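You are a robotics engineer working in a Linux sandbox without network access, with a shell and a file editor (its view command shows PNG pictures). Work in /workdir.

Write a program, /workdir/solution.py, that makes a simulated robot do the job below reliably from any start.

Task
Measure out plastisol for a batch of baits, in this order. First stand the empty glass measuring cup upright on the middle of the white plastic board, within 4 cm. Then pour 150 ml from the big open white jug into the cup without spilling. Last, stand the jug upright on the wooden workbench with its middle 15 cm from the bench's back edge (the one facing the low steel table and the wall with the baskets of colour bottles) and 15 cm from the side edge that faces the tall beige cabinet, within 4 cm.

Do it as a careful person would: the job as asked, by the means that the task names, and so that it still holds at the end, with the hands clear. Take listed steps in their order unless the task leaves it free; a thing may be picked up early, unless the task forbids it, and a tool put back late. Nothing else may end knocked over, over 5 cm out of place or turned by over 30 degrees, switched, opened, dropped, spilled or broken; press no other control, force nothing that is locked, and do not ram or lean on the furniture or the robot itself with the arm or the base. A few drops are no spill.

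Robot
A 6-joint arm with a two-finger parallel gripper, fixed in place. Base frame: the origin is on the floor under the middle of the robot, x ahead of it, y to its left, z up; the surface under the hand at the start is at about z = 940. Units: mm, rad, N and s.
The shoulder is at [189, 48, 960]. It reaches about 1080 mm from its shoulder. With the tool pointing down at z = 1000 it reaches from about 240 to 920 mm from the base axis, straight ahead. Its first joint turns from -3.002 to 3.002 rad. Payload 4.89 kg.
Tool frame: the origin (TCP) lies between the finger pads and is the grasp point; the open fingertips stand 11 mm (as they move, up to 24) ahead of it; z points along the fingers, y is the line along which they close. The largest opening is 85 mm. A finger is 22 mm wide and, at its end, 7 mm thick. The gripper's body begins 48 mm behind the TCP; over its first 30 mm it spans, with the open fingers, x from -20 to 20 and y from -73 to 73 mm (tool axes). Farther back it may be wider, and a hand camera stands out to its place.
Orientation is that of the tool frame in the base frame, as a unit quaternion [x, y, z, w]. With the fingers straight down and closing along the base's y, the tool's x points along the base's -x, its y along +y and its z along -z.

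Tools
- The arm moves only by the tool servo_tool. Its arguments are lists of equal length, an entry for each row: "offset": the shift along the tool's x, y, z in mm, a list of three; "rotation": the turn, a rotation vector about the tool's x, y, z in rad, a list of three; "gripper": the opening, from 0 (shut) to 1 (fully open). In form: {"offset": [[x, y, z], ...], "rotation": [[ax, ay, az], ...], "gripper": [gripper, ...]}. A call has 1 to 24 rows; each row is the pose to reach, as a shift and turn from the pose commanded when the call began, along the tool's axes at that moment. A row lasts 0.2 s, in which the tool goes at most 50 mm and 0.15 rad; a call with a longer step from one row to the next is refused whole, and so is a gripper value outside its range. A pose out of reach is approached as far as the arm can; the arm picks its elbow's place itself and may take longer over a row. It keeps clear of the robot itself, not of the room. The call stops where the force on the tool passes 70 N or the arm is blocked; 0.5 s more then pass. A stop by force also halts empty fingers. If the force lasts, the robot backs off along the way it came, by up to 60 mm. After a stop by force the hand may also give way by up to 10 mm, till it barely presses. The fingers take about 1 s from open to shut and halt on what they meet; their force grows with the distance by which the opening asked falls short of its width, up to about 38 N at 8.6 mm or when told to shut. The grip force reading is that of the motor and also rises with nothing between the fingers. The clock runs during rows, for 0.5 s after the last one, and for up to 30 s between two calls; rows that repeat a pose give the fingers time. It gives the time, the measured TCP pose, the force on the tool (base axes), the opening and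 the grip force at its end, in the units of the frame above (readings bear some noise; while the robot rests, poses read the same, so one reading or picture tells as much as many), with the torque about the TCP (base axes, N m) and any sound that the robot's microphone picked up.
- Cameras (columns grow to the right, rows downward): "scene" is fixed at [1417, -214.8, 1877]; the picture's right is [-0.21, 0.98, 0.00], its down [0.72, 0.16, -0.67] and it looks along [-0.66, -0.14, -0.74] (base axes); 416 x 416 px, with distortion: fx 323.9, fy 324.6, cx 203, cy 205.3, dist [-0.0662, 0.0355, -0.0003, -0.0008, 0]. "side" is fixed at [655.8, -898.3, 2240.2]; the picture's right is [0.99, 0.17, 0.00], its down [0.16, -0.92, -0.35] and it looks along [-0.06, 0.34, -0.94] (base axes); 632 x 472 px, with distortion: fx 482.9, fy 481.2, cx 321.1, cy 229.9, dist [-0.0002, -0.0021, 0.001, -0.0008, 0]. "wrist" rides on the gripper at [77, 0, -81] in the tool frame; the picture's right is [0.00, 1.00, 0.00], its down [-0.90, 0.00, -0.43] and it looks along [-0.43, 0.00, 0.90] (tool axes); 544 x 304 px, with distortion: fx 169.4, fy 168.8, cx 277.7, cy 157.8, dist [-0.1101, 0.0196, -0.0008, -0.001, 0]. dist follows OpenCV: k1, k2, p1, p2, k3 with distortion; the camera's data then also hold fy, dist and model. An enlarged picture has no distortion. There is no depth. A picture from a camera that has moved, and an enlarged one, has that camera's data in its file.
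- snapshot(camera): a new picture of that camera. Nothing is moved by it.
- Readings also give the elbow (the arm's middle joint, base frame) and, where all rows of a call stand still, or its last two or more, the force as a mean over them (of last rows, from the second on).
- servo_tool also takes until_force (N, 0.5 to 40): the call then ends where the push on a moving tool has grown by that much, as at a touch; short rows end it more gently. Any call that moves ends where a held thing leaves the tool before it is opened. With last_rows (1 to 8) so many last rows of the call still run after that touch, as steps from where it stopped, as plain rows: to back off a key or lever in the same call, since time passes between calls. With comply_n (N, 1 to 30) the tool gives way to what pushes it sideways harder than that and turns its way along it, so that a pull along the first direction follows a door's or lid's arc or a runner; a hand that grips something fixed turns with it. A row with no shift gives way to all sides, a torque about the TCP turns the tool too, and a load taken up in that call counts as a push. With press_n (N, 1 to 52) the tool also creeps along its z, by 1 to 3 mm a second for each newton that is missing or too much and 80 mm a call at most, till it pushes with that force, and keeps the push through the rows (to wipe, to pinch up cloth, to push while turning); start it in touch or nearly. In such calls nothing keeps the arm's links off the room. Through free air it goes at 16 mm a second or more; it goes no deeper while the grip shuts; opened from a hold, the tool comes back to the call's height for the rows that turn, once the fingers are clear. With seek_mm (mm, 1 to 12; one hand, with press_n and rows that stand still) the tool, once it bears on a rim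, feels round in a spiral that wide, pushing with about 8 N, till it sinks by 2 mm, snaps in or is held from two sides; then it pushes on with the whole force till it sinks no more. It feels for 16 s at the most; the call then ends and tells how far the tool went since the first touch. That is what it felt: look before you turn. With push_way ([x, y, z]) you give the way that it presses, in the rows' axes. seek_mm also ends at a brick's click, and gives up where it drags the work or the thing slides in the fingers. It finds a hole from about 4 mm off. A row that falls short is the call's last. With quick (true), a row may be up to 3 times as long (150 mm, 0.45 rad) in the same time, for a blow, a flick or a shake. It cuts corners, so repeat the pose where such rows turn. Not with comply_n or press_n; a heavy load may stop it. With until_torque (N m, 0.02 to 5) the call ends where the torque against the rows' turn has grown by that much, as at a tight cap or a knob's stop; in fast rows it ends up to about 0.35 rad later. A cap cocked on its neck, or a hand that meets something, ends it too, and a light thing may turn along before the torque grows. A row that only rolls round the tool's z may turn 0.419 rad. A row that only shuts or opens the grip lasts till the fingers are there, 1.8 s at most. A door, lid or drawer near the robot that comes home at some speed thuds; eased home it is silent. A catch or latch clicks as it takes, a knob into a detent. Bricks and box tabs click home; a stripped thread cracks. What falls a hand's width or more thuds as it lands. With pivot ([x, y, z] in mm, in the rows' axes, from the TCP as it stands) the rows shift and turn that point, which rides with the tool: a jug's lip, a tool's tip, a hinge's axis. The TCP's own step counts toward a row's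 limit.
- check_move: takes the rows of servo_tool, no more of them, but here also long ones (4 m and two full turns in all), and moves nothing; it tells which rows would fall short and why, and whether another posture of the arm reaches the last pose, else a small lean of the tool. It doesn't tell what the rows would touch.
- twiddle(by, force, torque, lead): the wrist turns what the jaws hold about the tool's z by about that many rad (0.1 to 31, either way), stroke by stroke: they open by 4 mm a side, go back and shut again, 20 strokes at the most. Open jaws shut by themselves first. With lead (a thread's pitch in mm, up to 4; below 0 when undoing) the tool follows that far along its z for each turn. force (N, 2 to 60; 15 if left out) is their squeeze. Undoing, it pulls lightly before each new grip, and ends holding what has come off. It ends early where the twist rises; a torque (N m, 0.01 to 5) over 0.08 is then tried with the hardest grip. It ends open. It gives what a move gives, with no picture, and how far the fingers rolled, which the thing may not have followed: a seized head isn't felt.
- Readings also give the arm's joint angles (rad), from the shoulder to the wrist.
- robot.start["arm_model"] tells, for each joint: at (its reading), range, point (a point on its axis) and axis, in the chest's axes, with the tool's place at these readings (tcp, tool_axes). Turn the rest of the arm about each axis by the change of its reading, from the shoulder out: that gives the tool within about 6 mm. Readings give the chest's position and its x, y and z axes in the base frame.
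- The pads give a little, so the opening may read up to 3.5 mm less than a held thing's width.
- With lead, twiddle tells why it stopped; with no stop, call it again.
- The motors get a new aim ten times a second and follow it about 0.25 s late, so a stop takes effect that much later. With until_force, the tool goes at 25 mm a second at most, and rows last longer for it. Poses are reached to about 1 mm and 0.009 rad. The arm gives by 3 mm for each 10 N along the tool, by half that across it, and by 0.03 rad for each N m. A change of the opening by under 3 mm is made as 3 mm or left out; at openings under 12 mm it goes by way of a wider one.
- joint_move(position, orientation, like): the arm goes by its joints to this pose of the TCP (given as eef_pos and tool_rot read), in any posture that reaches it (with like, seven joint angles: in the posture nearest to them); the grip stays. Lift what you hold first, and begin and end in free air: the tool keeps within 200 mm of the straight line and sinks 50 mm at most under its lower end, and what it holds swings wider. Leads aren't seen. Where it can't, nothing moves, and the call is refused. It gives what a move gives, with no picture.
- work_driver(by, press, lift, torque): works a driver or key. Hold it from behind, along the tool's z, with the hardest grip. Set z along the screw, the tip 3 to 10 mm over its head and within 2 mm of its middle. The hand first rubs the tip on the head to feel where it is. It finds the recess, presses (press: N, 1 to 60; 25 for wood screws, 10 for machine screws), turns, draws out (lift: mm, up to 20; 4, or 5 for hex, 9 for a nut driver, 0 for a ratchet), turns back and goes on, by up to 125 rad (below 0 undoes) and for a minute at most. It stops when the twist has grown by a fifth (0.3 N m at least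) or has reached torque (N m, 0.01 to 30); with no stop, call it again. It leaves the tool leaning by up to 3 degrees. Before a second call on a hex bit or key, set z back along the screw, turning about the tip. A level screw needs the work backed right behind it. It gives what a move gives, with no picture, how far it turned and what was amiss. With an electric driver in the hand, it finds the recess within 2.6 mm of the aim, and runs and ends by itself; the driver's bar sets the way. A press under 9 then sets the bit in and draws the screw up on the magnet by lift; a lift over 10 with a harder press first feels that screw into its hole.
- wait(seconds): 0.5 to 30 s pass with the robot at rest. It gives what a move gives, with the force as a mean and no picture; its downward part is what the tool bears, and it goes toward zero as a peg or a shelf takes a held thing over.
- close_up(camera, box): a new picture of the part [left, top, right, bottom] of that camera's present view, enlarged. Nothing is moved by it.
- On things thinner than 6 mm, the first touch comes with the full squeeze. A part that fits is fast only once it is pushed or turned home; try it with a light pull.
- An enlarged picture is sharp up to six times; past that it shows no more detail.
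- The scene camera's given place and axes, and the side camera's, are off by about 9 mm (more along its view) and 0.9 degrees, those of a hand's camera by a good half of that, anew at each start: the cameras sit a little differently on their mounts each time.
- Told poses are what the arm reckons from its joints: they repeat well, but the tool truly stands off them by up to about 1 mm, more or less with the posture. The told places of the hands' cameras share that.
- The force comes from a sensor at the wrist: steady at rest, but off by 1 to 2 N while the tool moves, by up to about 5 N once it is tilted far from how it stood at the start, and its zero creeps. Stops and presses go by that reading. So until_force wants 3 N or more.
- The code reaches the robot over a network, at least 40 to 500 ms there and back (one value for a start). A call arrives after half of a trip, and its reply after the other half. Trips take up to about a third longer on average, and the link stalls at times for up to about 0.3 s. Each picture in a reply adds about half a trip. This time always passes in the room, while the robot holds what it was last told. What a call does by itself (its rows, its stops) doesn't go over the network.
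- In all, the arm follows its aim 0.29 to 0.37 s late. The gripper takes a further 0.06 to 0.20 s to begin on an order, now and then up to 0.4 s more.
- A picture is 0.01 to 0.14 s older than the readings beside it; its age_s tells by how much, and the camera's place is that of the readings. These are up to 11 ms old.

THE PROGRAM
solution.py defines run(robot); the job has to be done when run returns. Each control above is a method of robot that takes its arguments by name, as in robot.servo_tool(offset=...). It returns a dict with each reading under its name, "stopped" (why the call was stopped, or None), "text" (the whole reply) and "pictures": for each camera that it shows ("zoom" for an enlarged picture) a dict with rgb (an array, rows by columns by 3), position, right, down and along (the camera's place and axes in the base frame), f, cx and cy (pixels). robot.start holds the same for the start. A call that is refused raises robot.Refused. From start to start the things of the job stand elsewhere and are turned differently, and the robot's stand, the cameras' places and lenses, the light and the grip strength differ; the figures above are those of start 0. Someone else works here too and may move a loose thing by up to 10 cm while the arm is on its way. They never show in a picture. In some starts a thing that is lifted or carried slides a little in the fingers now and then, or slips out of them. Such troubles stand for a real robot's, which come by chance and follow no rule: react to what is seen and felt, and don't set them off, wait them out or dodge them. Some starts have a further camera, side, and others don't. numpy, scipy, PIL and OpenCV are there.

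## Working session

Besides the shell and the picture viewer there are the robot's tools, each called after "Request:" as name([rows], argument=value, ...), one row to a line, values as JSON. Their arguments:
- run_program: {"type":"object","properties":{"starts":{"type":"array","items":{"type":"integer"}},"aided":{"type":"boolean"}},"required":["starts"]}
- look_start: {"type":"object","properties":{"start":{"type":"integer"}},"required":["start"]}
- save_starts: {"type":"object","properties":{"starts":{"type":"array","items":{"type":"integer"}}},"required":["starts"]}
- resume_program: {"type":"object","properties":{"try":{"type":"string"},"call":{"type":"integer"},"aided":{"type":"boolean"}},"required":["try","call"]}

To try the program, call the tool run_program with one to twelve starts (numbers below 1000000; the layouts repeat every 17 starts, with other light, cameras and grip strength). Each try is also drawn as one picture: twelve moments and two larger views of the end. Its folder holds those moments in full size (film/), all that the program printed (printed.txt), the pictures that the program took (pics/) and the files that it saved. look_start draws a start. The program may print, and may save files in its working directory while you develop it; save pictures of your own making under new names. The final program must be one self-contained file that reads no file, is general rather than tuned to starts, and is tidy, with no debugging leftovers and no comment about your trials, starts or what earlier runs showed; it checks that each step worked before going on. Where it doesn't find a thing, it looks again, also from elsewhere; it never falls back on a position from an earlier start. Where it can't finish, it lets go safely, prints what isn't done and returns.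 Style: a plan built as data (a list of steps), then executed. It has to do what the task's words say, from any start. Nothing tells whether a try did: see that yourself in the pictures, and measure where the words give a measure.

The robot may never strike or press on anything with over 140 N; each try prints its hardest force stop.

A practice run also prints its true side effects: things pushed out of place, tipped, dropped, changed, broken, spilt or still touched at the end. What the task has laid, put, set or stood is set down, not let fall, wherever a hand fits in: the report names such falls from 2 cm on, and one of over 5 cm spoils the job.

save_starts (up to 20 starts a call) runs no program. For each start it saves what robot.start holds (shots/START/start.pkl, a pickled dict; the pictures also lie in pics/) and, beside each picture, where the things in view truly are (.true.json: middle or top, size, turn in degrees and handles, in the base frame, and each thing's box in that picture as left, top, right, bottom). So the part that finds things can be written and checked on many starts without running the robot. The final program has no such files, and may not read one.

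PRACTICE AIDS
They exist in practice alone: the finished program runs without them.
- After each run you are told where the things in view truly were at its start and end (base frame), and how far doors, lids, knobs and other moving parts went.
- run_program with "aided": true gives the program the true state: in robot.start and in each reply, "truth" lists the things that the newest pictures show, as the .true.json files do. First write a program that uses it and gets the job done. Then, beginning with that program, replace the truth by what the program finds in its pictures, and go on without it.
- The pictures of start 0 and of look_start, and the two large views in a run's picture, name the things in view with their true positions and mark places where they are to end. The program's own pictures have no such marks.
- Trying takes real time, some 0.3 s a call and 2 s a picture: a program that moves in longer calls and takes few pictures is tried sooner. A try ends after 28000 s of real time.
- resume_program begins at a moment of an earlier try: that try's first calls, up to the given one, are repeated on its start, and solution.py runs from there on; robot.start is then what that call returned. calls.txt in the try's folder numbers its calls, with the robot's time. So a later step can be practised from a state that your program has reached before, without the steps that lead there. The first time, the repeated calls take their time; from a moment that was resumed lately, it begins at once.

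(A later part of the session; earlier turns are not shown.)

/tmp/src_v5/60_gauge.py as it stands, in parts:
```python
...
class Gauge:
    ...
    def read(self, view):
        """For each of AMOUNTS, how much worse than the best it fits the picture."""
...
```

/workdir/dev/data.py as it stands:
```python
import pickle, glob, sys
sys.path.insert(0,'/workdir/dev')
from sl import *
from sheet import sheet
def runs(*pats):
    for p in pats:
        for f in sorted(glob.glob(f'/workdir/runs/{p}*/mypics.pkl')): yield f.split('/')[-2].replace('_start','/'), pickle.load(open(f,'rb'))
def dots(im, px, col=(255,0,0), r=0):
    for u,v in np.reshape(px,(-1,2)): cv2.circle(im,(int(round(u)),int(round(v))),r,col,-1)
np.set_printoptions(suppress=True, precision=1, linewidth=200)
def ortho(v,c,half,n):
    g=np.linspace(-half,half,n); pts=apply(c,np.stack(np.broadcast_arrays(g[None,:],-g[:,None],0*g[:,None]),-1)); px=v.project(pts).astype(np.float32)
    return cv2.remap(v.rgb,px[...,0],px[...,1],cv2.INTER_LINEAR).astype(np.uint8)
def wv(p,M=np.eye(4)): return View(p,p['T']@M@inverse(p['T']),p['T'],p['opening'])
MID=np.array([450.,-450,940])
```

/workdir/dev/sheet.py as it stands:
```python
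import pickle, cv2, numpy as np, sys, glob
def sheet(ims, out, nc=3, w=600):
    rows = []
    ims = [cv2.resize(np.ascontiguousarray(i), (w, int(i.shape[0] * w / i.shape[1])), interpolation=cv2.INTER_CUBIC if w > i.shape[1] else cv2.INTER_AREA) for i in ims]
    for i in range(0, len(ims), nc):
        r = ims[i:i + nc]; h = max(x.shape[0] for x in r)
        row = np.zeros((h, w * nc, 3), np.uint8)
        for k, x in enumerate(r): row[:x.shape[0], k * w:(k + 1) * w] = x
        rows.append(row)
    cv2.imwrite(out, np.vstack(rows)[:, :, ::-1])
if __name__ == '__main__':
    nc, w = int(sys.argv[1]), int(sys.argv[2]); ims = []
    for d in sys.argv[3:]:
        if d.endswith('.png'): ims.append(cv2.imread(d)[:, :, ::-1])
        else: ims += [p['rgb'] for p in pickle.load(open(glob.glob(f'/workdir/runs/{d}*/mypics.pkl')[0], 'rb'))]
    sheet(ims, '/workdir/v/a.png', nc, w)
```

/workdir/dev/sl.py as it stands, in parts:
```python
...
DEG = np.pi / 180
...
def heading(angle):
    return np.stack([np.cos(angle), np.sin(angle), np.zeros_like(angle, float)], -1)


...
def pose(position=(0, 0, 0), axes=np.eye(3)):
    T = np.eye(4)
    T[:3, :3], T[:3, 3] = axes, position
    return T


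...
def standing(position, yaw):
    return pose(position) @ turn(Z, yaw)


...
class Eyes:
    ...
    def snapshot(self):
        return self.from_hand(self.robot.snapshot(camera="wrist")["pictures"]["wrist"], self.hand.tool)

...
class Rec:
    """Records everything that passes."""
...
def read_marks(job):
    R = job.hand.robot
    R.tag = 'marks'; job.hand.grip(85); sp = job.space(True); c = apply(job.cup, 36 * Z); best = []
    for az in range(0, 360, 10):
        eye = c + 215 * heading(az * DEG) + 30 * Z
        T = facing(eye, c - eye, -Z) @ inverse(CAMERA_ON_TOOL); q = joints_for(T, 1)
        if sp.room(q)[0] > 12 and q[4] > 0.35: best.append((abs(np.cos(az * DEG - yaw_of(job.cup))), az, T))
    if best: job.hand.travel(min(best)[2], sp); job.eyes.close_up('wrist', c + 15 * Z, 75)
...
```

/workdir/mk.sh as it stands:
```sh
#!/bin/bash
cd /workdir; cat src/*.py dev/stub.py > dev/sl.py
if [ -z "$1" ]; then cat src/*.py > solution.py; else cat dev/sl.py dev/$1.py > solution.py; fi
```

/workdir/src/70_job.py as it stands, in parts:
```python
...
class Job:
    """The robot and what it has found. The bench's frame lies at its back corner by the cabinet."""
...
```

```bash
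cd /workdir; cat src/40_views.py src/50_finding.py
```

```text
# ---------------------------------------------------------------- pictures

SHADE_FLOOR = 12


class View:
    """A picture and the place of its camera; mend is a rigid move that corrects that place."""

    def __init__(self, picture, mend=np.eye(4), tool=None, opening=None):
        self.picture, self.tool, self.opening = picture, tool, opening
        self.rgb = np.asarray(picture["rgb"], np.float32)
        self.height, self.width = self.rgb.shape[:2]
        axes = np.column_stack([picture[name] for name in ("right", "down", "along")])
        self.camera = mend @ pose(picture["position"], axes)
        self.eye = self.camera[:3, 3]
        self.focal = np.array([picture["f"], picture.get("fy") or picture["f"]])
        self.centre = np.array([picture["cx"], picture["cy"]])
        self.lens = np.zeros(5) if picture.get("dist") is None else np.asarray(picture["dist"], float)

    def project(self, points):
        x, y, z = np.moveaxis(apply(inverse(self.camera), points), -1, 0)
        x, y = np.clip([x, y] / np.maximum(z, 1), -9, 9)
        k1, k2, p1, p2, k3 = self.lens
        r2 = np.minimum(x * x + y * y, 5)
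        scale = 1 + r2 * (k1 + r2 * (k2 + r2 * k3))
        bent = np.stack([x * scale + 2 * p1 * x * y + p2 * (r2 + 2 * x * x),
                         y * scale + 2 * p2 * x * y + p1 * (r2 + 2 * y * y)], -1)
        return self.centre + self.focal * bent

    def pixel(self, point):
        """The size of a pixel at the point, in mm."""
        return np.linalg.norm(point - self.eye, axis=-1) / self.focal[0]

    def sample(self, image, points):
        """The values of an image of this view at points in the room; NaN outside the picture."""
        u, v = np.moveaxis(self.project(points), -1, 0)
        return ndimage.map_coordinates(image, [v, u], order=1, cval=np.nan)

    def shade(self, mix, blur):
        """A mix of the logarithms of red, green and blue, smoothed; NaN where the fingers are."""
        image = ndimage.gaussian_filter(np.log(self.rgb + SHADE_FLOOR) @ np.asarray(mix, np.float32), blur)
        if self.tool is not None:
            half, tip = self.opening / 2, 25 - self.opening / 7
            pad = [(half - 1, tip), (half + 9, tip), (half - 1, tip - 45), (half + 17, tip - 45)]
            links = [(half, tip - 40), (half + 28, tip - 36), (74, -62), (0, -72)]
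            for part, side in product((pad, links), (1, -1)):
                corners = apply(self.tool, [(x, side * y, z) for x in (-13, 13) for y, z in part])
                cv2.fillConvexPoly(image, cv2.convexHull(np.int32(self.project(corners).round())), np.nan)
        return image


class Eyes:
    """Takes pictures, with the hand camera's place corrected by what the survey found."""

    def __init__(self, robot, hand):
        self.robot, self.hand = robot, hand
        self.mount = np.eye(4)
        self.first_tool = hand.tool

    def from_hand(self, picture, tool):
        return View(picture, tool @ self.mount @ inverse(tool), tool, self.hand.opening)

    def snapshot(self):
        return self.from_hand(self.robot.snapshot(camera="wrist")["pictures"]["wrist"], self.hand.tool)

    def close_up(self, camera, point, radius):
        """An enlarged picture of all that is within radius of the point."""
        moved = self.hand.tool @ inverse(self.first_tool) if camera == "wrist" else np.eye(4)
        whole = View(self.robot.start["pictures"][camera], moved)
        across = facing(point, point - whole.eye, whole.camera[:3, 0])
        pixels = whole.project(apply(across, ring(radius, 0, 12)))
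        low, high = np.clip([pixels.min(0), pixels.max(0)], 0, [whole.width, whole.height]).astype(int)
        if (high - low).min() < 10:
            raise Trouble(f"the {camera} camera does not see that place")
        picture = self.robot.close_up(camera=camera, box=[*low.tolist(), *high.tolist()])["pictures"]["zoom"]
        return self.from_hand(picture, self.hand.tool) if camera == "wrist" else View(picture)


# ---------------------------------------------------------------- finding things in pictures

GREY, RED, BLUE, WOODY, TINT = (1 / 3, 1 / 3, 1 / 3), (1, 0, 0), (0, 0, 1), (1, 0, -1), (-2, 1, 1)
BENCH_HEIGHT = 940.0


def grid(centre, reach, step):
    """Points (rows, columns, 3) on the level plane round the centre."""
    steps = np.arange(-int(reach / step), int(reach / step) + 1) * step
    return np.asarray(centre, float) + steps[:, None] * X + steps[:, None, None] * Y


def mount_error(views, middle):
    """The rigid move of the hand camera on the tool that makes its views of the bench agree."""
    step = 2.0
    plane = grid(middle, 450, step)
    plans, seen, wooden = [], [], []
    for view in views:
        fine, coarse = (view.sample(view.shade(GREY, blur), plane) for blur in (0.7, 3.0))
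        plans.append(np.uint8(128 + 127 * np.tanh(np.nan_to_num(fine - coarse) / 0.08)))
        seen.append(ndimage.minimum_filter(np.isfinite(fine), 21))
        wooden.append(ndimage.minimum_filter(view.sample(view.shade(WOODY, 0.7), plane) > 0.25, 17))
    eyes, rays, tools, flat = [], [], [], []
    for a, b in combinations(range(len(views)), 2):
        here = cv2.goodFeaturesToTrack(plans[a], 600, 0.003, 6, mask=np.uint8(seen[a] & seen[b]), blockSize=9)
        if here is None:
            continue
        there = cv2.calcOpticalFlowPyrLK(plans[a], plans[b], here, None, winSize=(17, 17), maxLevel=2)[0]
        alike = [np.corrcoef(*(cv2.getRectSubPix(plans[k], (17, 17), spot[0].clip(0, len(plane) - 1)).ravel()
                               + np.eye(289)[0] for k, spot in ((a, p), (b, q))))[0, 1] > 0.8
                 for p, q in zip(here, there)]
        for p, q in zip(here[alike, 0], there[alike, 0]):
            ends = [plane[0, 0] + step * np.r_[spot, 0] for spot in (p, q)]
            tools.append([views[k].tool for k in (a, b)])
            eyes.append([apply(inverse(views[k].tool), views[k].eye) for k in (a, b)])
            rays.append([unit(end - views[k].eye) @ views[k].tool[:3, :3] for k, end in zip((a, b), ends)])
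            flat.append(wooden[a][int(p[1]), int(p[0])])
    if len(flat) < 40:
        raise Trouble("the views of the bench have too little in common")
    eyes, rays, tools = np.array(eyes), np.array(rays), np.array(tools)

    def mount(v):
        return pose(eyes[0, 0]) @ twist(3 * v[:3], 0.006 * v[3:]) @ pose(-eyes[0, 0])

    def misses(v):
        starts = np.einsum("nkij,nkj->kni", tools[..., :3, :3], apply(mount(v), eyes))
        starts += tools[..., :3, 3].swapaxes(0, 1)
        ways = np.einsum("nkij,nkj->kni", tools[..., :3, :3], rays @ mount(v)[:3, :3].T)
        hits = starts + ways * (middle[2] - starts[..., 2:]) / ways[..., 2:]
        apart = ((starts[0] - starts[1]) * unit(np.cross(*ways))).sum(1)
        return np.r_[apart, (hits[0] - hits[1])[flat, :2].ravel(), 0.5 * v]

    v = np.zeros(6)
    for scale in (4.0, 0.8):
        v = optimize.least_squares(misses, v, loss="cauchy", f_scale=scale).x
    return mount(v)


def best_pose(score, guess, stages):
    """Searches round a standing pose, in stages of (reach, step, turn, turn step) in mm and degrees.

    score(spots, yaw) rates many places at once. Returns the best pose and its rating.
    """
    spot, yaw = guess[:3, 3], yaw_of(guess)
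    for reach, step, swing, swing_step in stages:
        spots = grid(spot, reach, step).reshape(-1, 1, 3)
        yaws = yaw + np.arange(-swing, swing + 0.01, swing_step) * DEG
        ratings = np.array([score(spots, angle) for angle in yaws])
        row, column = np.unravel_index(np.argmax(ratings), ratings.shape)
        spot, yaw = spots[column, 0], yaws[row]
    return standing(spot, yaw), ratings.max()


def agreement(differences, scale):
    """From -1 to 1, how far the differences in each row are all well above 0. Unseen ones count 0."""
    return np.tanh(np.nan_to_num(differences) / scale).mean(-1)


def edge_score(views, mix, blur, points, outward, scale):
    """Rates places by how much higher the shade is just inside an outline than just outside."""
    images = [view.shade(mix, blur) for view in views]

    def score(spots, yaw):
        inner, outer = (spots + apply(turn(Z, yaw), points + side * outward) for side in (-1, 1))
        return np.mean([agreement(view.sample(image, inner) - view.sample(image, outer), scale)
                        for view, image in zip(views, images)], 0)
    return score


def spot_bench(views, middle):
    """The corner of the wooden top that is nearest to the robot."""
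    along = np.arange(10, 560, 20)[:, None]
    edge = best_pose(edge_score(views, RED, 1.5, along * X, 10 * Y, 0.9), pose(middle), [(400, 10, 8, 2)])[0]
    spots = apply(edge, np.arange(-800, 300, 4)[:, None, None] * X)
    spots = spots[np.abs(spots[:, 0, 0] - middle[0]) < 420]
    sides = edge_score(views, np.add(RED, WOODY), 1.5, -along * Y, -10 * X, 1.2)(spots, yaw_of(edge))
    corner = standing(spots[np.argmax(sides), 0], yaw_of(edge))
    points, outward = np.vstack([along * X, -along * Y]), np.repeat([Y, -X], len(along), 0)
    return best_pose(edge_score(views, RED, 0.9, points, 3.5 * outward, 1.0), corner,
                     [(27, 3, 3, 0.75), (4.5, 1.5, 1, 0.25)])


def spot_board(views, guess, reach):
    """The board, by its white field between the grey handles."""
    x, y = BOARD_FIELD / 2
    share = np.linspace(-0.9, 0.9, 10)[:, None]
    points = np.vstack([share * x * X + y * Y, share * x * X - y * Y,
                        share * y * Y * 0.8 + x * X, share * y * Y * 0.8 - x * X])
    outward = np.repeat([Y, -Y, X, -X], len(share), 0)
    rough = best_pose(edge_score(views, BLUE, 2.0, points, 14 * outward, 0.5), guess,
                      [(reach, 15, 90, 10), (15, 4, 6, 2)])[0]
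    return best_pose(edge_score(views, BLUE, 1.0, points, 6 * outward, 0.5), rough, [(12, 1.5, 4, 1)])


def rim_radius(angles):
    return CUP_RIM + 14.5 * np.maximum(1 - np.abs(wrap(angles)) / (36 * DEG), 0) ** 2


def spot_cup(views, guess, stages):
    """The cup from above, by its dark rim, which thins out at the spout."""
    angles = np.arange(-177, 180, 6) * DEG
    spout = np.abs(angles) < 16 * DEG
    shades = {}

    def score(spots, yaw):
        width = 5.5 if len(spots) < 2000 else 8.0
        ratings = []
        for view in views:
            if (view, width) not in shades:
                blur = 0.27 * width / view.pixel(apply(guess, CUP_HEIGHT * Z))
                shades[view, width] = view.shade(GREY, blur)
            inner, on, outer = (view.sample(shades[view, width], spots + CUP_RIM_HEIGHT * Z
                                            + (rim_radius(angles) + side)[:, None] * heading(angles + yaw))
                                for side in (-width, 0, width))
            ridge = np.minimum(inner, outer) - on
            ratings.append(agreement(ridge[:, ~spout], 0.6))
        return np.mean(ratings, 0)
    return best_pose(score, guess, stages)


def jug_outline(eye, spots, count):
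    """Where the outline of a jug at each spot lies on its skin, and the directions out of it."""
    outward = ring(1, 0, count)
    heights = np.r_[8, np.arange(170, 230, 6), JUG_HEIGHT]
    radii = np.interp(heights, *JUG_PROFILE.T)
    spread = (((spots - eye) * outward).sum(-1)[..., None] + radii) / (eye[2] - spots[..., 2:] - heights)
    widest = spread.argmax(-1)
    return spots + radii[widest, None] * outward + heights[widest, None] * Z, outward


def spot_jug_body(views, guess, reach):
    """The jug from above, by its white outline."""
    def stage(start, width, stages):
        images = [view.shade(BLUE, 0.4 * width / view.pixel(apply(guess, 190 * Z))) for view in views]

        def score(spots, yaw):
            ratings = []
            for view, image in zip(views, images):
                points, outward = jug_outline(view.eye, spots, 48)
                ratings.append(agreement(view.sample(image, points - width * outward)
                                         - view.sample(image, points + width * outward), 0.6))
            return np.mean(ratings, 0)
        return best_pose(score, start, stages)

    return stage(stage(guess, 9, [(reach, 7, 0, 1)])[0], 3, [(8, 1.5, 0, 1), (1.2, 0.3, 0, 1)])


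def side_outline(eyes):
    """The jug's outline for eyes (n, 1, 3) beside it, and the directions out of it, in its own frame."""
    heights = np.linspace(15, 282, 20)
    radii = np.interp(heights, *JUG_PROFILE.T)
    slopes = np.gradient(radii, heights)
    x, y, z = np.moveaxis(eyes, -1, 0)
    spread = np.arccos(np.clip((radii - slopes * (heights - z)) / np.hypot(x, y), -1, 1))
    points, outward = [], []
    for side in (-1, 1):
        out = heading(np.arctan2(y, x) + side * spread)
        points.append(radii[:, None] * out + heights[:, None] * Z)
        outward.append(unit(out - slopes[:, None] * Z))
    for end, height, radius, count in ((-1, 3, 71, 11), (1, JUG_HEIGHT, JUG_NECK, 4)):
        out = heading(np.arctan2(y, x) + np.pi * (end * (z - height) > 0) + np.linspace(-1, 1, count))
        points.append(radius * out + height * Z)
        outward.append(np.broadcast_to(end * Z, out.shape))
    return np.concatenate(points, 1), np.concatenate(outward, 1)


def spot_fallen_jug(views, guess, reach):
    """The jug on its side, by its white outline. It may lie aslant, on top of other things."""
    shades = {width: [view.shade(BLUE, width / 6) for view in views] for width in (12, 6, 3)}

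    def steps(spots, yaw, pitch, width):
        jug = turn(Z, yaw) @ turn(Y, pitch) @ FALLEN
        for view, image in zip(views, shades[width]):
            points, outward = side_outline(apply(inverse(jug), view.eye - spots))
            yield (view.sample(image, spots + apply(jug, points - width * outward))
                   - view.sample(image, spots + apply(jug, points + width * outward)))

    def score(spots, yaw, pitch=0.0, width=12):
        return agreement(np.hstack(list(steps(spots, yaw, pitch, width))), 0.6)

    def misfit(v, width):
        found = np.hstack(list(steps(v[None, None, :3], *v[3:] / 100, width)))[0]
        return -agreement(found, 0.6) - agreement(np.abs(found), 0.2)

    def refined(v):
        for width in (6, 3, 3):
            v = optimize.minimize(misfit, v, (width,), "Nelder-Mead",
                                  options={"initial_simplex": v + width * np.eye(6, 5), "xatol": 0.2}).x
        return v

    rough = best_pose(score, guess, [(reach, 18, 180, 12), (15, 5, 9, 3)])[0]
    starts = [np.r_[rough[:3, 3] + rise * Z, 100 * yaw_of(rough), pitch]
              for rise, pitch in product((-8, 12), (-8, 8))]
    v = min(map(refined, starts), key=lambda fit: misfit(fit, 3))
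    return standing(v[:3], v[3] / 100) @ turn(Y, v[4] / 100), score(v[None, None, :3], *v[3:] / 100, 6)[0]


def crossing(view, image, points, across):
    """How sharply the image changes across the points, either way."""
    return np.abs(view.sample(image, points - across) - view.sample(image, points + across))


def spot_jug_mouth(view, body, reach):
    """The jug as placed by the ring of its mouth; it differs from the body's place if the jug leans."""
    image = view.shade(GREY, 0.5 / view.pixel(apply(body, JUG_HEIGHT * Z)))
    outward = ring(1, 0, 60)

    def score(spots, yaw):
        return np.mean([agreement(crossing(view, image, spots + JUG_HEIGHT * Z + radius * outward,
                                           0.7 * outward), 0.03) for radius in (17, 18, 19, 20)], 0)
    return best_pose(score, body, [(reach, 1, 0, 1), (1, 0.3, 0, 1)])


def spot_jug_handle(view, jug):
    """Turns the jug's pose to where two straight edges run outward over its shoulder."""
    image = view.shade(GREY, 0.8 / view.pixel(apply(jug, JUG_HEIGHT * Z)))
    radii = np.linspace(27, 55, 12)
    spine = -radii[:, None] * X + np.interp(radii, [38, 47, 53, 60], [258, 252, 240, 220])[:, None] * Z

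    def score(spots, yaw):
        middle, aside = spots + apply(turn(Z, yaw), spine), heading(yaw + np.pi / 2)
        sides = [agreement(crossing(view, image, middle + side * aside, 1.3 * aside), 0.12)
                 for side in (-8.3, 8.3)]
        return np.sqrt(sides[0] * sides[1])
    rough = best_pose(score, jug, [(1.5, 1.5, 180, 1.5)])[0]
    found, rating = best_pose(score, rough, [(0.8, 0.4, 2, 0.5)])
    return standing(jug[:3, 3], bearing(jug[:3, 3] - apply(found, -48 * X))), rating


def spot_hold(view):
    """How far the jug in the hand has sagged and dropped, by its outline beyond the fingers."""
    images = [view.shade(mix, 0.7) for mix in (GREY, WOODY)]
    slides = list(product(np.arange(-12, 21) * DEG, range(-9, 37, 3)))
    ratings = []
    for slide in slides:
        jug = view.tool @ inverse(sagged(*slide))
        points, outward = jug_outline(apply(inverse(jug), view.eye), np.zeros(3), 120)
        at_foot, near = points[:, 2] < 50, (outward[:, 0] < -0.1) & (points[:, 2] < 230)
        points = apply(jug, points)
        across = 1.5 * view.pixel(points)[:, None] * outward @ jug[:3, :3].T
        edges = np.tanh(sum(crossing(view, image, points, across) for image in images) / 0.2)
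        ratings.append(np.mean([np.nansum(edges[part]) / (np.isfinite(edges[part]).sum() + 2)
                                for part in (near & at_foot, near & ~at_foot)]))
    return slides[np.argmax(ratings)], max(ratings)
```

```bash
cd /workdir; cat src/60_gauge.py; ./mk.sh; python -m pyflakes solution.py 2>&1 | head; python - <<'E'
import ast,re
s=open('/workdir/solution.py').read(); t=ast.parse(s)
names=[n.name for n in ast.walk(t) if isinstance(n,(ast.FunctionDef,ast.ClassDef))]+[x.id for n in t.body if isinstance(n,ast.Assign) for tt in n.targets for x in ast.walk(tt) if isinstance(x,ast.Name)]
print([n for n in names if len(re.findall(r'\b'+n+r'\b',s))<2])
E
```

```text
# ---------------------------------------------------------------- reading the level in the cup

def inner_radius(level):
    return 40.8 + 0.085 * level


def millilitres(level):
    low, high = inner_radius(0), inner_radius(level)
    return np.pi * level * (low * low + low * high + high * high) / 3000


def seeming_floor(view, cup):
    """Where the cup's floor seems to lie against its outline: lower in a very steep view."""
    x, y, z = view.eye - cup[:3, 3]
    return apply(cup, (CUP_FLOOR - np.interp(z / np.hypot(x, y), [1.5, 2.3], [0, 3])) * Z)


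def outline_fits(view, cup, reach):
    """How well the cup's outline fits a slanting view, for each shift in pixels within reach (mm)."""
    foot, pixel = cup[:3, 3], view.pixel(cup[:3, 3])
    front = bearing(view.eye - foot)
    angles = front + np.linspace(-110, 110, 80) * DEG
    heights = np.linspace(10, 95, 22)[:, None]
    curves = [(rim_radius(angles - yaw_of(cup)) + side)[:, None] * heading(angles) + CUP_RIM_HEIGHT * Z
              for side in (2.3, -1.2)]
    curves += [(inner_radius(heights) + 3.2) * heading(front + side * np.pi / 2) + heights * Z
               for side in (-1, 1)]
    curves += [42.5 * heading(front + np.linspace(-75, 75, 40) * DEG)]
    slopes = np.stack(np.gradient(view.shade(GREY, 0.8 / pixel))[::-1], -1) / pixel
    slopes /= np.sqrt((slopes ** 2).sum(-1, keepdims=True) + 0.08 ** 2)
    reach = int(reach / pixel)
    slopes = np.pad(np.float32(slopes), [(reach, reach), (reach, reach), (0, 0)])
    fit = 0
    for curve, weight in zip(curves, (1, 1, 0.6, 0.6, 1)):
        pixels = view.project(foot + curve).clip(0, [view.width - 1, view.height - 1])
        normals = unit(np.gradient(view.project(foot + curve), axis=0)[:, ::-1] * [1, -1])
        fit += weight * np.abs(sum(slopes[v:v + 2 * reach + 1, u:u + 2 * reach + 1] @ np.float32(normal)
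                                   for (u, v), normal in zip(np.int32(pixels.round()), normals))) / len(curve)
    return fit


class Gauge:
    """Reads how high the liquid's blue-green tint has risen on the cup's far wall since a first picture."""

    STEP, PUDDLE, WHITE = 0.25, 4.0, np.log(255 + SHADE_FLOOR)
    LEVELS = np.arange(-8, 52, STEP)
    AMOUNTS = millilitres(LEVELS)

    def __init__(self, view, cup, amount):
        fits = outline_fits(view, cup, 45)
        offset = np.array(np.unravel_index(np.argmax(fits), fits.shape))[::-1] - len(fits) // 2
        floor, levels = seeming_floor(view, cup), self.LEVELS[:, None, None]
        angles = bearing(floor - view.eye) + np.linspace(-60, 60, 96) * DEG
        pixels = view.project(floor + inner_radius(levels) * heading(angles) + levels * Z) + offset
        self.pixels = np.moveaxis(pixels, -1, 0)[::-1]
        self.grey, self.tint = self.wall(view)
        self.was_dry = (self.AMOUNTS > amount) | (amount < millilitres(self.PUDDLE))

    def wall(self, view):
        """Brightness and tint, by level and direction."""
        return [ndimage.map_coordinates(view.shade(mix, 0.7), self.pixels, order=1, mode="nearest")
                for mix in (GREY, TINT)]

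    def read(self, view):
        """For each of AMOUNTS, how much worse than the best it fits the picture."""
        grey, tint = self.wall(view)
        dark = np.minimum(grey, self.grey) < np.percentile(self.grey, 70) - 0.6
        red = np.minimum(tint, self.tint) < np.percentile(self.tint, 70) - 0.3
        glaring = grey - self.grey > np.minimum(0.3, 0.6 * (self.WHITE - self.grey) + 0.02)
        change = np.ma.masked_array(np.where(glaring, 0.14, tint - self.tint), dark | red)
        change = np.ma.median(change, 1).filled(0)
        seen = self.was_dry * (1 - (dark | red).mean(1))
        contrast = ndimage.median_filter(change * (seen > 0.3), 25).max().clip(0.07, 0.2)
        fits = self.STEP * np.cumsum(seen * (np.clip(change / contrast, 0, 1) - 0.5))
        # A puddle does not reach the wall.
        fits = np.where(self.LEVELS < self.PUDDLE, np.maximum.accumulate(fits), fits)
        return fits.max() - fits


class Flow:
    """Many guesses at the amount in the cup and the flow, weeded out by pictures and weighings."""

    COUNT = 20000
    FADING_TIME = 4.2
    NEWTONS_PER_ML = 0.0101

    def __init__(self, amount):
        self.random = np.random.default_rng(0)
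        self.amounts, self.weighed = np.full((2, self.COUNT), float(amount))
        self.rates = np.zeros(self.COUNT)

    @property
    def amount(self):
        return np.median(self.amounts)

    @property
    def rate(self):
        return np.median(self.rates)

    def some(self, share):
        return self.random.random(self.COUNT) < share

    def scatter(self, size):
        return self.random.normal(0, size, self.COUNT)

    def may_start(self, chance):
        gushes = self.some(chance) * self.random.triangular(2, 8, 65, self.COUNT)
        self.rates = np.where(self.rates > 0, self.rates, gushes)

    def swell(self):
        self.rates += (self.rates > 0) * self.some(0.9) * self.random.uniform(0, 14, self.COUNT)
        self.may_start(0.1)

    def run(self, seconds):
        seconds = max(seconds, 0.01)
        self.may_start(0.02 * seconds)
        fading = np.exp(self.scatter(0.17 * np.sqrt(seconds)) - seconds / self.FADING_TIME)
        self.amounts += self.rates * (1 + fading) / 2 * (seconds + self.scatter(0.08))
        self.rates *= fading * ~self.some(seconds * np.where(self.rates < 5, 0.3, 0.02))

    def may_splash(self, most):
        self.amounts += self.some(0.6) * self.random.uniform(0, most, self.COUNT)

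    def break_off(self):
        self.amounts += self.rates * self.scatter(0.25) + self.scatter(3)

    def seconds_until(self, amount):
        share = (amount - self.amounts) / (self.FADING_TIME * self.rates + 0.01)
        return -self.FADING_TIME * np.log(max(1 - np.median(share), 0.01))

    def keep(self, odds):
        kept = np.searchsorted(np.cumsum(odds) / odds.sum(), (np.arange(self.COUNT) + 0.5) / self.COUNT)
        self.amounts, self.rates, self.weighed = self.amounts[kept], self.rates[kept], self.weighed[kept]

    def see(self, misfits):
        doubt = self.some(0.03) * self.scatter(25)
        self.amounts, self.weighed = np.maximum([self.amounts + doubt, self.weighed + doubt], 0)
        self.keep(0.002 + np.exp(-4 * np.interp(self.amounts, Gauge.AMOUNTS, misfits)))

    def weigh(self, loss, noise):
        misses = (self.NEWTONS_PER_ML * (self.amounts - self.weighed) - loss) / noise
        self.keep((1 + misses ** 2 / 5) ** -3)
        self.weighed = self.amounts.copy()


python3.13: No module named pyflakes
[]
```

```bash
cd /workdir; ./mk.sh; cp solution.py /tmp/final_v6.py; rm -rf /tmp/src_v6; cp -r src /tmp/src_v6; tail -5 solution.py
```

```text
        if not attempt(robot, job, step.name, step.act) and not hand_freed():
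            break
    if job.held:
        hand_freed()
    report(job)
```

Request:
run_program(starts=[236,237,238,239,240,241,242,243,244,245,246,247])

```text
start 236: the program ran to its end; ended at 229 s after 134 calls; force stops 0; side effects: none; picture: runs/080_start236/film.png
truly, at the start (base frame, mm): measuring cup middle [370.0, -500.0, 998.0], turned 0.0 degrees; white board top [780.0, -372.0, 950.0], turned 0.0 degrees; plastisol jug middle [424.0, -345.0, 1084.0], turned 83.0 degrees; workbench top top [770.0, -630.0, 940.0], turned 0.0 degrees
truly, at the end (base frame, mm): measuring cup middle [784.0, -364.0, 1009.0], turned -101.0 degrees; white board top [780.0, -372.0, 950.0], turned 0.0 degrees; plastisol jug middle [429.0, -404.0, 1084.0], turned -166.0 degrees; workbench top top [770.0, -630.0, 940.0], turned 0.0 degrees
Could not stand the cup on the middle of the board: the fingers missed the cup.
Done: about 144 ml poured; the cup stands 6 mm and the jug 5 mm from their places.

start 237: the program ran to its end; ended at 185 s after 134 calls; force stops 0; side effects: none; picture: runs/080_start237/film.png
truly, at the start (base frame, mm): measuring cup middle [296.0, -515.0, 998.0], turned 0.0 degrees; white board top [730.0, -372.0, 950.0], turned 0.0 degrees; plastisol jug middle [388.0, -343.0, 1084.0], turned -94.0 degrees; workbench top top [720.0, -630.0, 940.0], turned 0.0 degrees
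truly, at the end (base frame, mm): measuring cup middle [740.0, -370.0, 1009.0], turned -143.0 degrees; white board top [730.0, -372.0, 950.0], turned 0.0 degrees; plastisol jug middle [380.0, -406.0, 1084.0], turned -165.0 degrees; workbench top top [720.0, -630.0, 940.0], turned 0.0 degrees
Could not stand the cup on the middle of the board: the fingers met the cup on their way in.
Done: about 147 ml poured; the cup stands 7 mm and the jug 4 mm from their places.

start 238: the program ran to its end; ended at 190 s after 133 calls; force stops 0; side effects: none; picture: runs/080_start238/film.png
truly, at the start (base frame, mm): measuring cup middle [270.0, -500.0, 998.0], turned 0.0 degrees; white board top [680.0, -372.0, 950.0], turned 0.0 degrees; plastisol jug middle [261.0, -314.0, 1084.0], turned 4.0 degrees; workbench top top [670.0, -630.0, 940.0], turned 0.0 degrees; parts cabinet row seven third drawer middle [-383.0, -585.0, 1487.0], slid to 0.0 (shut 0.0, open 112.0); parts cabinet row seven fourth drawer middle [-383.0, -514.0, 1487.0], slid to 0.0 (shut 0.0, open 112.0); parts cabinet row seven fifth drawer middle [-383.0, -444.0, 1487.0], slid to -0.0 (shut 0.0, open 112.0)
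truly, at the end (base frame, mm): measuring cup middle [671.0, -374.0, 1009.0], turned 23.0 degrees; white board top [680.0, -372.0, 950.0], turned 0.0 degrees; plastisol jug middle [328.0, -408.0, 1084.0], turned -134.0 degrees; workbench top top [670.0, -630.0, 940.0], turned 0.0 degrees; plastic board middle [680.0, -372.0, 945.0], turned 0.0 degrees
truly, parts that move: parts cabinet row seven third drawer slides from 0 (shut) to 112 (open) mm: 0 at the start, 0 to 0 on the way, 0 at the end; parts cabinet row seven fourth drawer slides from 0 (shut) to 112 (open) mm: 0 at the start, 0 to 0 on the way, 0 at the end; parts cabinet row seven fifth drawer slides from 0 (shut) to 112 (open) mm: -0 at the start, -0 to -0 on the way, -0 at the end
  c /= stddev[:, None]
  c /= stddev[None, :]
Could not stand the cup on the middle of the board: the cup has been moved.
Done: about 147 ml poured; the cup stands 3 mm and the jug 7 mm from their places.

start 239: the program ran to its end; ended at 210 s after 111 calls; force stops 0; side effects: none; picture: runs/080_start239/film.png
truly, at the start (base frame, mm): measuring cup middle [320.0, -500.0, 998.0], turned 0.0 degrees; white board top [730.0, -372.0, 950.0], turned 0.0 degrees; plastisol jug middle [400.0, -326.0, 1084.0], turned -15.0 degrees; workbench top top [720.0, -630.0, 940.0], turned 0.0 degrees
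truly, at the end (base frame, mm): measuring cup middle [736.0, -366.0, 1009.0], turned -118.0 degrees; white board top [730.0, -372.0, 950.0], turned 0.0 degrees; plastisol jug middle [380.0, -406.0, 1084.0], turned -165.0 degrees; workbench top top [720.0, -630.0, 940.0], turned 0.0 degrees
Done: about 146 ml poured; the cup stands 6 mm and the jug 4 mm from their places.

start 240: the program ran to its end; ended at 198 s after 129 calls; force stops 0; side effects: none; picture: runs/080_start240/film.png
truly, at the start (base frame, mm): measuring cup middle [370.0, -500.0, 998.0], turned 0.0 degrees; white board top [780.0, -372.0, 950.0], turned 0.0 degrees; plastisol jug middle [387.0, -324.0, 1084.0], turned 7.0 degrees; workbench top top [770.0, -630.0, 940.0], turned 0.0 degrees; parts cabinet row seven third drawer middle [-283.0, -585.0, 1487.0], slid to 0.0 (shut 0.0, open 112.0); parts cabinet row seven fourth drawer middle [-283.0, -514.0, 1487.0], slid to 0.0 (shut 0.0, open 112.0)
truly, at the end (base frame, mm): measuring cup middle [782.0, -361.0, 1009.0], turned -76.0 degrees; white board top [780.0, -372.0, 950.0], turned 0.0 degrees; plastisol jug middle [428.0, -404.0, 1084.0], turned -166.0 degrees; workbench top top [770.0, -630.0, 940.0], turned 0.0 degrees
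truly, parts that move: parts cabinet row seven third drawer slides from 0 (shut) to 112 (open) mm: 0 at the start, 0 to 0 on the way, 0 at the end; parts cabinet row seven fourth drawer slides from 0 (shut) to 112 (open) mm: 0 at the start, 0 to 0 on the way, 0 at the end
Could not bring the jug over the cup: stopped in row 4: the held thing left the tool; the commanded pose is now the measured one.
Could not bring the jug over the cup: stopped in row 17: the held thing left the tool; the commanded pose is now the measured one.
Done: about 148 ml poured; the cup stands 7 mm and the jug 5 mm from their places.

start 241: the program ran to its end; ended at 179 s after 117 calls; force stops 0; side effects: none; picture: runs/080_start241/film.png
truly, at the start (base frame, mm): measuring cup middle [370.0, -550.0, 998.0], turned 0.0 degrees; white board top [780.0, -422.0, 950.0], turned 0.0 degrees; plastisol jug middle [394.0, -376.0, 1084.0], turned 7.0 degrees; workbench top top [770.0, -680.0, 940.0], turned 0.0 degrees
truly, at the end (base frame, mm): measuring cup middle [779.0, -417.0, 1009.0], turned -159.0 degrees; white board top [780.0, -422.0, 950.0], turned 0.0 degrees; plastisol jug middle [431.0, -455.0, 1084.0], turned -179.0 degrees; workbench top top [770.0, -680.0, 940.0], turned 0.0 degrees
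Done: about 148 ml poured; the cup stands 15 mm and the jug 3 mm from their places.

start 242: the program ran to its end; ended at 205 s after 136 calls; force stops 0; side effects: none; picture: runs/080_start242/film.png
truly, at the start (base frame, mm): measuring cup middle [370.0, -500.0, 998.0], turned 0.0 degrees; white board top [780.0, -372.0, 950.0], turned 0.0 degrees; plastisol jug middle [364.0, -325.0, 1084.0], turned -77.0 degrees; workbench top top [770.0, -630.0, 940.0], turned 0.0 degrees; black stonefly middle [389.0, -706.0, 947.0], turned 50.0 degrees
truly, at the end (base frame, mm): measuring cup middle [787.0, -366.0, 1009.0], turned -110.0 degrees; white board top [780.0, -372.0, 950.0], turned 0.0 degrees; plastisol jug middle [436.0, -404.0, 1084.0], turned -165.0 degrees; workbench top top [770.0, -630.0, 940.0], turned 0.0 degrees
Could not bring the jug over the cup: stopped in row 9: the held thing left the tool; the commanded pose is now the measured one.
Done: about 149 ml poured; the cup stands 7 mm and the jug 4 mm from their places.

start 243: the program ran to its end; ended at 190 s after 111 calls; force stops 0; side effects: none; picture: runs/080_start243/film.png
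truly, at the start (base frame, mm): measuring cup middle [320.0, -550.0, 998.0], turned 0.0 degrees; white board top [730.0, -422.0, 950.0], turned 0.0 degrees; plastisol jug middle [349.0, -374.0, 1084.0], turned -93.0 degrees; workbench top top [720.0, -680.0, 940.0], turned 0.0 degrees; brown stonefly middle [392.0, -750.0, 947.0], turned 170.0 degrees
truly, at the end (base frame, mm): measuring cup middle [728.0, -412.0, 1009.0], turned -58.0 degrees; white board top [730.0, -422.0, 950.0], turned 0.0 degrees; plastisol jug middle [385.0, -451.0, 1084.0], turned -165.0 degrees; workbench top top [720.0, -680.0, 940.0], turned 0.0 degrees
Done: about 146 ml poured; the cup stands 7 mm and the jug 1 mm from their places.

start 244: the program ran to its end; ended at 228 s after 150 calls; force stops 0; side effects: none; picture: runs/080_start244/film.png
truly, at the start (base frame, mm): measuring cup middle [320.0, -500.0, 998.0], turned 0.0 degrees; white board top [730.0, -372.0, 950.0], turned 0.0 degrees; plastisol jug middle [407.0, -336.0, 1084.0], turned 3.0 degrees; workbench top top [720.0, -630.0, 940.0], turned 0.0 degrees
truly, at the end (base frame, mm): measuring cup middle [740.0, -373.0, 1009.0], turned -159.0 degrees; white board top [730.0, -372.0, 950.0], turned 0.0 degrees; plastisol jug middle [384.0, -406.0, 1084.0], turned -165.0 degrees; workbench top top [720.0, -630.0, 940.0], turned 0.0 degrees
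Could not stand the cup on the middle of the board: the cup has been moved.
Could not stand the cup on the middle of the board: the cup is not where it was.
Done: about 149 ml poured; the cup stands 8 mm and the jug 2 mm from their places.

start 245: the program ran to its end; ended at 285 s after 165 calls; force stops 0; side effects: none; picture: runs/080_start245/film.png
truly, at the start (base frame, mm): measuring cup middle [270.0, -450.0, 998.0], turned 0.0 degrees; white board top [680.0, -322.0, 950.0], turned 0.0 degrees; plastisol jug middle [287.0, -286.0, 1084.0], turned 17.0 degrees; workbench top top [670.0, -580.0, 940.0], turned 0.0 degrees
truly, at the end (base frame, mm): measuring cup middle [687.0, -320.0, 1009.0], turned -110.0 degrees; white board top [680.0, -322.0, 950.0], turned 0.0 degrees; plastisol jug middle [334.0, -354.0, 1084.0], turned -120.0 degrees; workbench top top [670.0, -580.0, 940.0], turned 0.0 degrees; plastic board middle [680.0, -322.0, 945.0], turned 0.0 degrees
Could not stand the cup on the middle of the board: the cup has been moved.
Could not stand the cup on the middle of the board: the cup is not where it was.
Could not bring the jug over the cup: stopped in row 4: the held thing left the tool; the commanded pose is now the measured one.
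Done: about 149 ml poured; the cup stands 11 mm and the jug 3 mm from their places.

start 246: the program ran to its end; ended at 184 s after 122 calls; force stops 0; side effects: none; picture: runs/080_start246/film.png
truly, at the start (base frame, mm): measuring cup middle [370.0, -500.0, 998.0], turned 0.0 degrees; white board top [780.0, -372.0, 950.0], turned 0.0 degrees; plastisol jug middle [474.0, -336.0, 1084.0], turned 12.0 degrees; workbench top top [770.0, -630.0, 940.0], turned 0.0 degrees
truly, at the end (base frame, mm): measuring cup middle [775.0, -368.0, 1009.0], turned -42.0 degrees; white board top [780.0, -372.0, 950.0], turned 0.0 degrees; plastisol jug middle [436.0, -404.0, 1084.0], turned -165.0 degrees; workbench top top [770.0, -630.0, 940.0], turned 0.0 degrees
Done: about 149 ml poured; the cup stands 8 mm and the jug 2 mm from their places.

start 247: the program ran to its end; ended at 151 s after 117 calls; force stops 0; side effects: none; picture: runs/080_start247/film.png
truly, at the start (base frame, mm): measuring cup middle [270.0, -450.0, 998.0], turned 0.0 degrees; white board top [680.0, -322.0, 950.0], turned 0.0 degrees; plastisol jug middle [370.0, -281.0, 1084.0], turned 165.0 degrees; workbench top top [670.0, -580.0, 940.0], turned 0.0 degrees; brown stonefly middle [342.0, -650.0, 947.0], turned 170.0 degrees; black stonefly middle [301.0, -695.0, 947.0], turned 55.0 degrees; brown stonefly middle [384.0, -658.0, 947.0], turned 150.0 degrees
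truly, at the end (base frame, mm): measuring cup middle [683.0, -330.0, 1009.0], turned 99.0 degrees; white board top [680.0, -322.0, 950.0], turned 0.0 degrees; plastisol jug middle [333.0, -357.0, 1084.0], turned -135.0 degrees; workbench top top [670.0, -580.0, 940.0], turned 0.0 degrees; plastic board middle [680.0, -322.0, 945.0], turned 0.0 degrees
Done: about 148 ml poured; the cup stands 3 mm and the jug 4 mm from their places.
```

```bash
cd /workdir; cat dev/near.py; cat dev/last.py
```

```text
from data import *
import json
C={200:(736,-318,-108),201:(671,-369,6),202:(787,-369,-133),203:(724,-365,-73),204:(680,-363,-72),205:(739,-368,-137),206:(779,-365,-90),207:(788,-419,-148),208:(780,-364,-63),209:(734,-416,-118),210:(737,-367,-136),211:(660,-313,-11),
212:(792,-368,-133),213:(682,-315,-95),214:(773,-369,-47),216:(685,-315,-108),217:(738,-320,-141),218:(672,-367,-12),219:(788,-369,-115),220:(739,-368,-135),221:(683,-360,-49),222:(728,-365,-94),223:(790,-371,-161)}
ims=[]
for s,(x,y,a) in C.items():
    d=glob.glob(f'/workdir/runs/0{59 if s<212 else 73}_start{s}')[0]; sc=json.load(open(d+'/pics/000_scene.json'))['position']
    f=[f for f in sorted(glob.glob(d+'/pics/*_zoom.json')) if np.allclose(json.load(open(f))['position'],sc,atol=1)][-1]
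    v=View(dict(json.load(open(f)),rgb=cv2.imread(f[:-4]+'png')[:,:,::-1])); cup=standing(np.r_[x,y,951]+19*heading(a*DEG),a*DEG)
    fits=outline_fits(v,cup,45); off=np.array(np.unravel_index(np.argmax(fits),fits.shape))[::-1]-len(fits)//2
    floor=apply(cup,CUP_FLOOR*Z); an=bearing(v.eye-floor)+np.linspace(-25,25,120)*DEG
    def un(LV):
        l=LV[:,None,None]; px=(v.project(floor+inner_radius(l)*heading(an)+l*Z)+off).astype(np.float32); return cv2.remap(v.rgb,px[...,0],px[...,1],cv2.INTER_CUBIC)
    LV=np.arange(-8,8,.1); g=ndimage.gaussian_filter1d(un(LV).mean((1,2)),3,order=1); b=LV[g.argmax()]
    LV=np.arange(-4,38,.1); im=un(LV+b); L=np.log(im+12); g=np.abs(ndimage.gaussian_filter1d(np.median(L.mean(-1),1),4,order=1)); g[(LV<17)|(LV>33)]=0
    top=LV[g.argmax()]; el=np.arcsin(unit(v.eye-floor)[2])/DEG; print(s,'el %.0f h %.1f'%(el,top),end=' | ')
    m=np.median(im[100:330],(0,1)); im=np.ascontiguousarray(np.clip(140+(im-m)*4,0,255).astype(np.uint8)[::-1])
    for h in range(0,36,1): r=len(LV)-1-np.argmin(abs(LV-h)); cv2.line(im,(0,r),(14 if h%5==0 else 5,r),(0,0,255))
    cv2.putText(im,'%d %.1f'%(s,top),(18,350),0,.55,(255,0,0),2); ims.append(im)
sheet(ims,'/workdir/v/n.png',12,120)
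import sys, glob, json, cv2, numpy as np
sys.path.insert(0,'/workdir/dev')
from sheet import sheet
ims=[]; tops=[]
for d in sorted(sum((glob.glob(f'/workdir/runs/{p}*') for p in sys.argv[1:]),[])):
    sc=json.load(open(d+'/pics/000_scene.json'))['position']
    zs=sorted(glob.glob(d+'/pics/*_zoom.json'))
    z=[f for f in zs if np.allclose(json.load(open(f))['position'],sc,atol=1)]
    for lst,f in ((ims,z[-1]),(tops,zs[-1])):
        im=cv2.imread(f[:-4]+'png'); im=cv2.resize(im,(400,400*im.shape[0]//im.shape[1]),interpolation=cv2.INTER_AREA); cv2.putText(im,d.split('start')[-1],(4,22),0,.8,(255,0,0),2); lst.append(im[:,:,::-1])
sheet(ims,'/workdir/v/a.png',4,380); sheet(tops,'/workdir/v/b.png',4,380)
```

```bash
cd /workdir/dev; python - <<'E'
s=open('near.py').read()
a=s.index('C={'); b=s.index('ims=[]')
s=s[:a]+"C={236:(784,-364,-101),237:(740,-370,-143),238:(671,-374,23),239:(736,-366,-118),240:(782,-361,-76),241:(779,-417,-159),242:(787,-366,-110),243:(728,-412,-58),244:(740,-373,-159),245:(687,-320,-110),246:(775,-368,-42),247:(683,-330,99)}\n"+s[b:]
s=s.replace("0{59 if s<212 else 73}_start","080_start").replace("print(s,'el %.0f h %.1f'%(el,top),end=' | ')","print(s,'el %.0f h %.1f ml %.0f'%(el,top,5.8*top-15.8))")
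open('near2.py','w').write(s)
E
python near2.py; python last.py 080
```

```text
236 el 33 h 27.7 ml 145
237 el 38 h 27.8 ml 145
238 el 44 h 29.5 ml 155
239 el 41 h 32.1 ml 170
240 el 38 h 28.1 ml 147
241 el 46 h 27.3 ml 143
242 el 35 h 29.6 ml 156
243 el 57 h 31.2 ml 165
244 el 51 h 29.6 ml 156
245 el 40 h 30.9 ml 163
246 el 40 h 27.9 ml 146
247 el 68 h 23.8 ml 122
```

View /workdir/v/n.png

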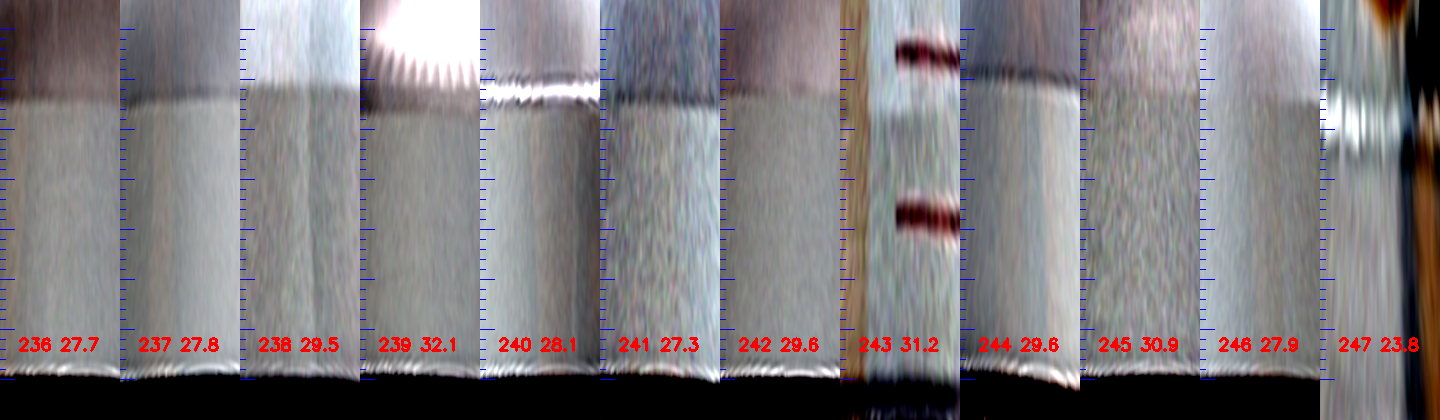

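View /workdir/v/a.png

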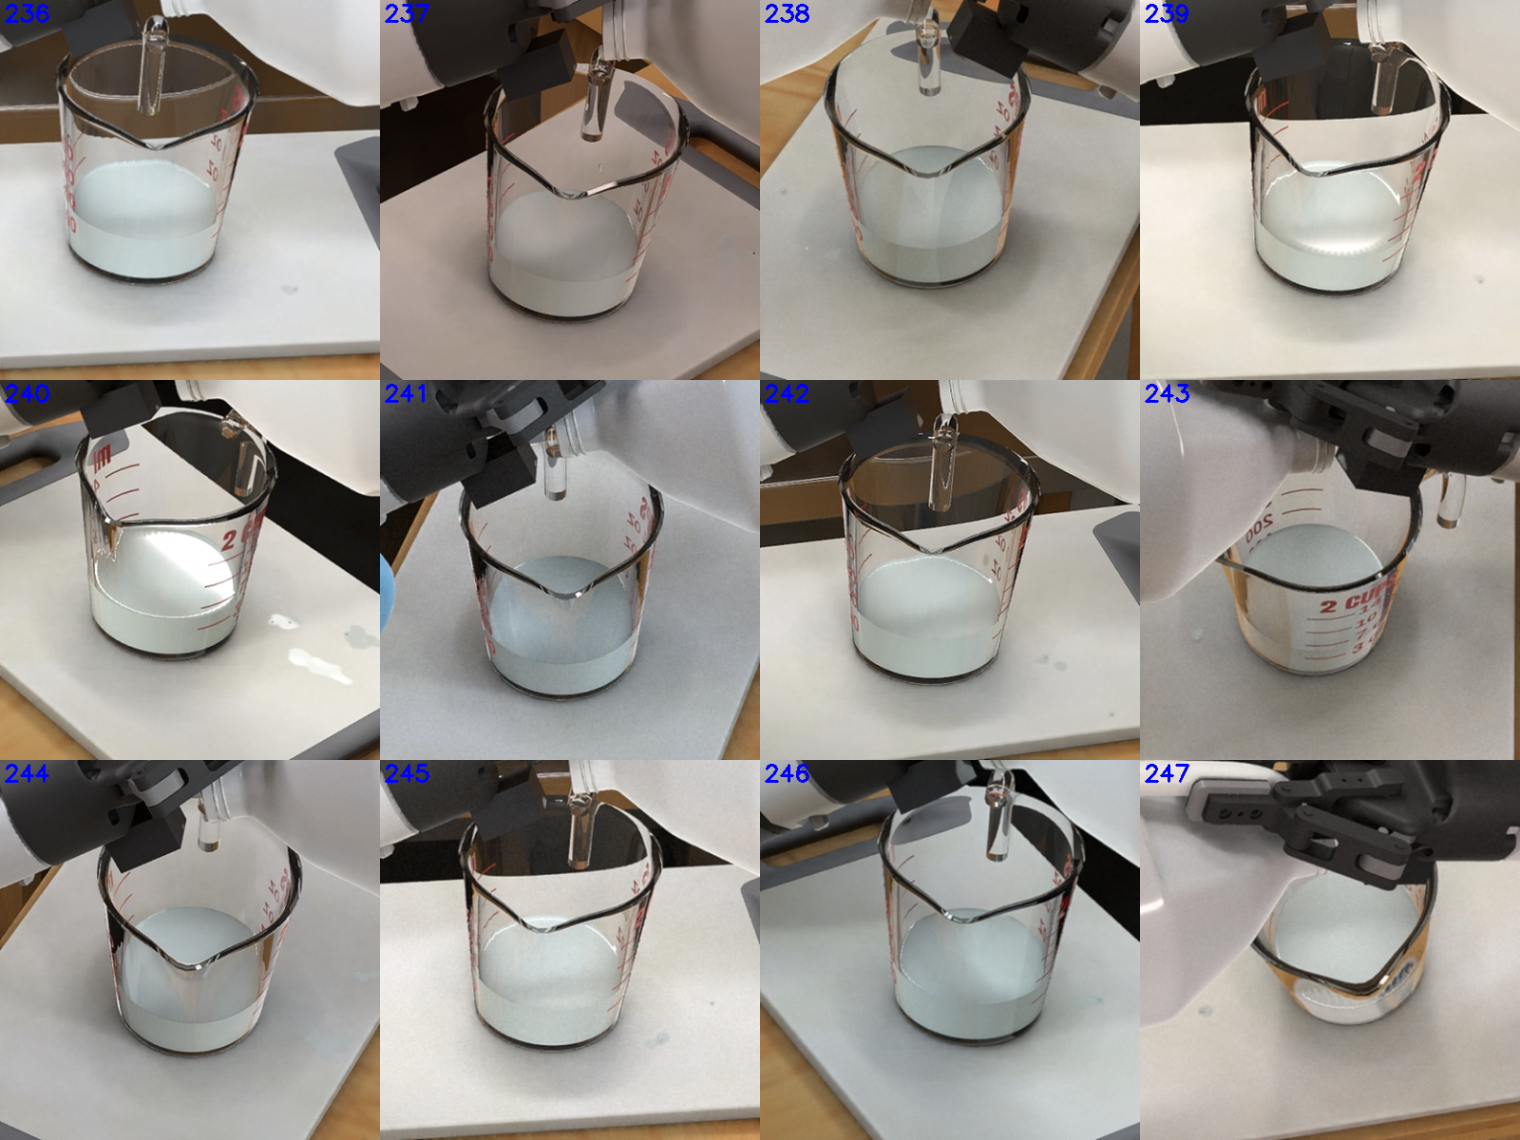

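```bash
cd /workdir; tail -3 runs/080_start247/calls.txt; cat > dev/d10.py <<'E'
# ---- development: reads the cup's scale from the side
def run(robot):
    R = Rec(robot); R.start = dict(robot.start, pictures={c: robot.snapshot(camera=c)['pictures'][c] for c in ('scene', 'wrist')})
    job = Job(R); job.bench = pose([180, -200, 940]); job.board = pose([680, -322, 951])
    job.cup = standing(np.r_[683, -330, 951] + 19 * heading(99 * DEG), 99 * DEG); job.jug = standing([333, -357, 940], -135 * DEG)
    read_marks(job)
E
./mk.sh d10
```

```text
115 147.3 s close_up
116 149.7 s joint_move
117 151.1 s joint_move
```

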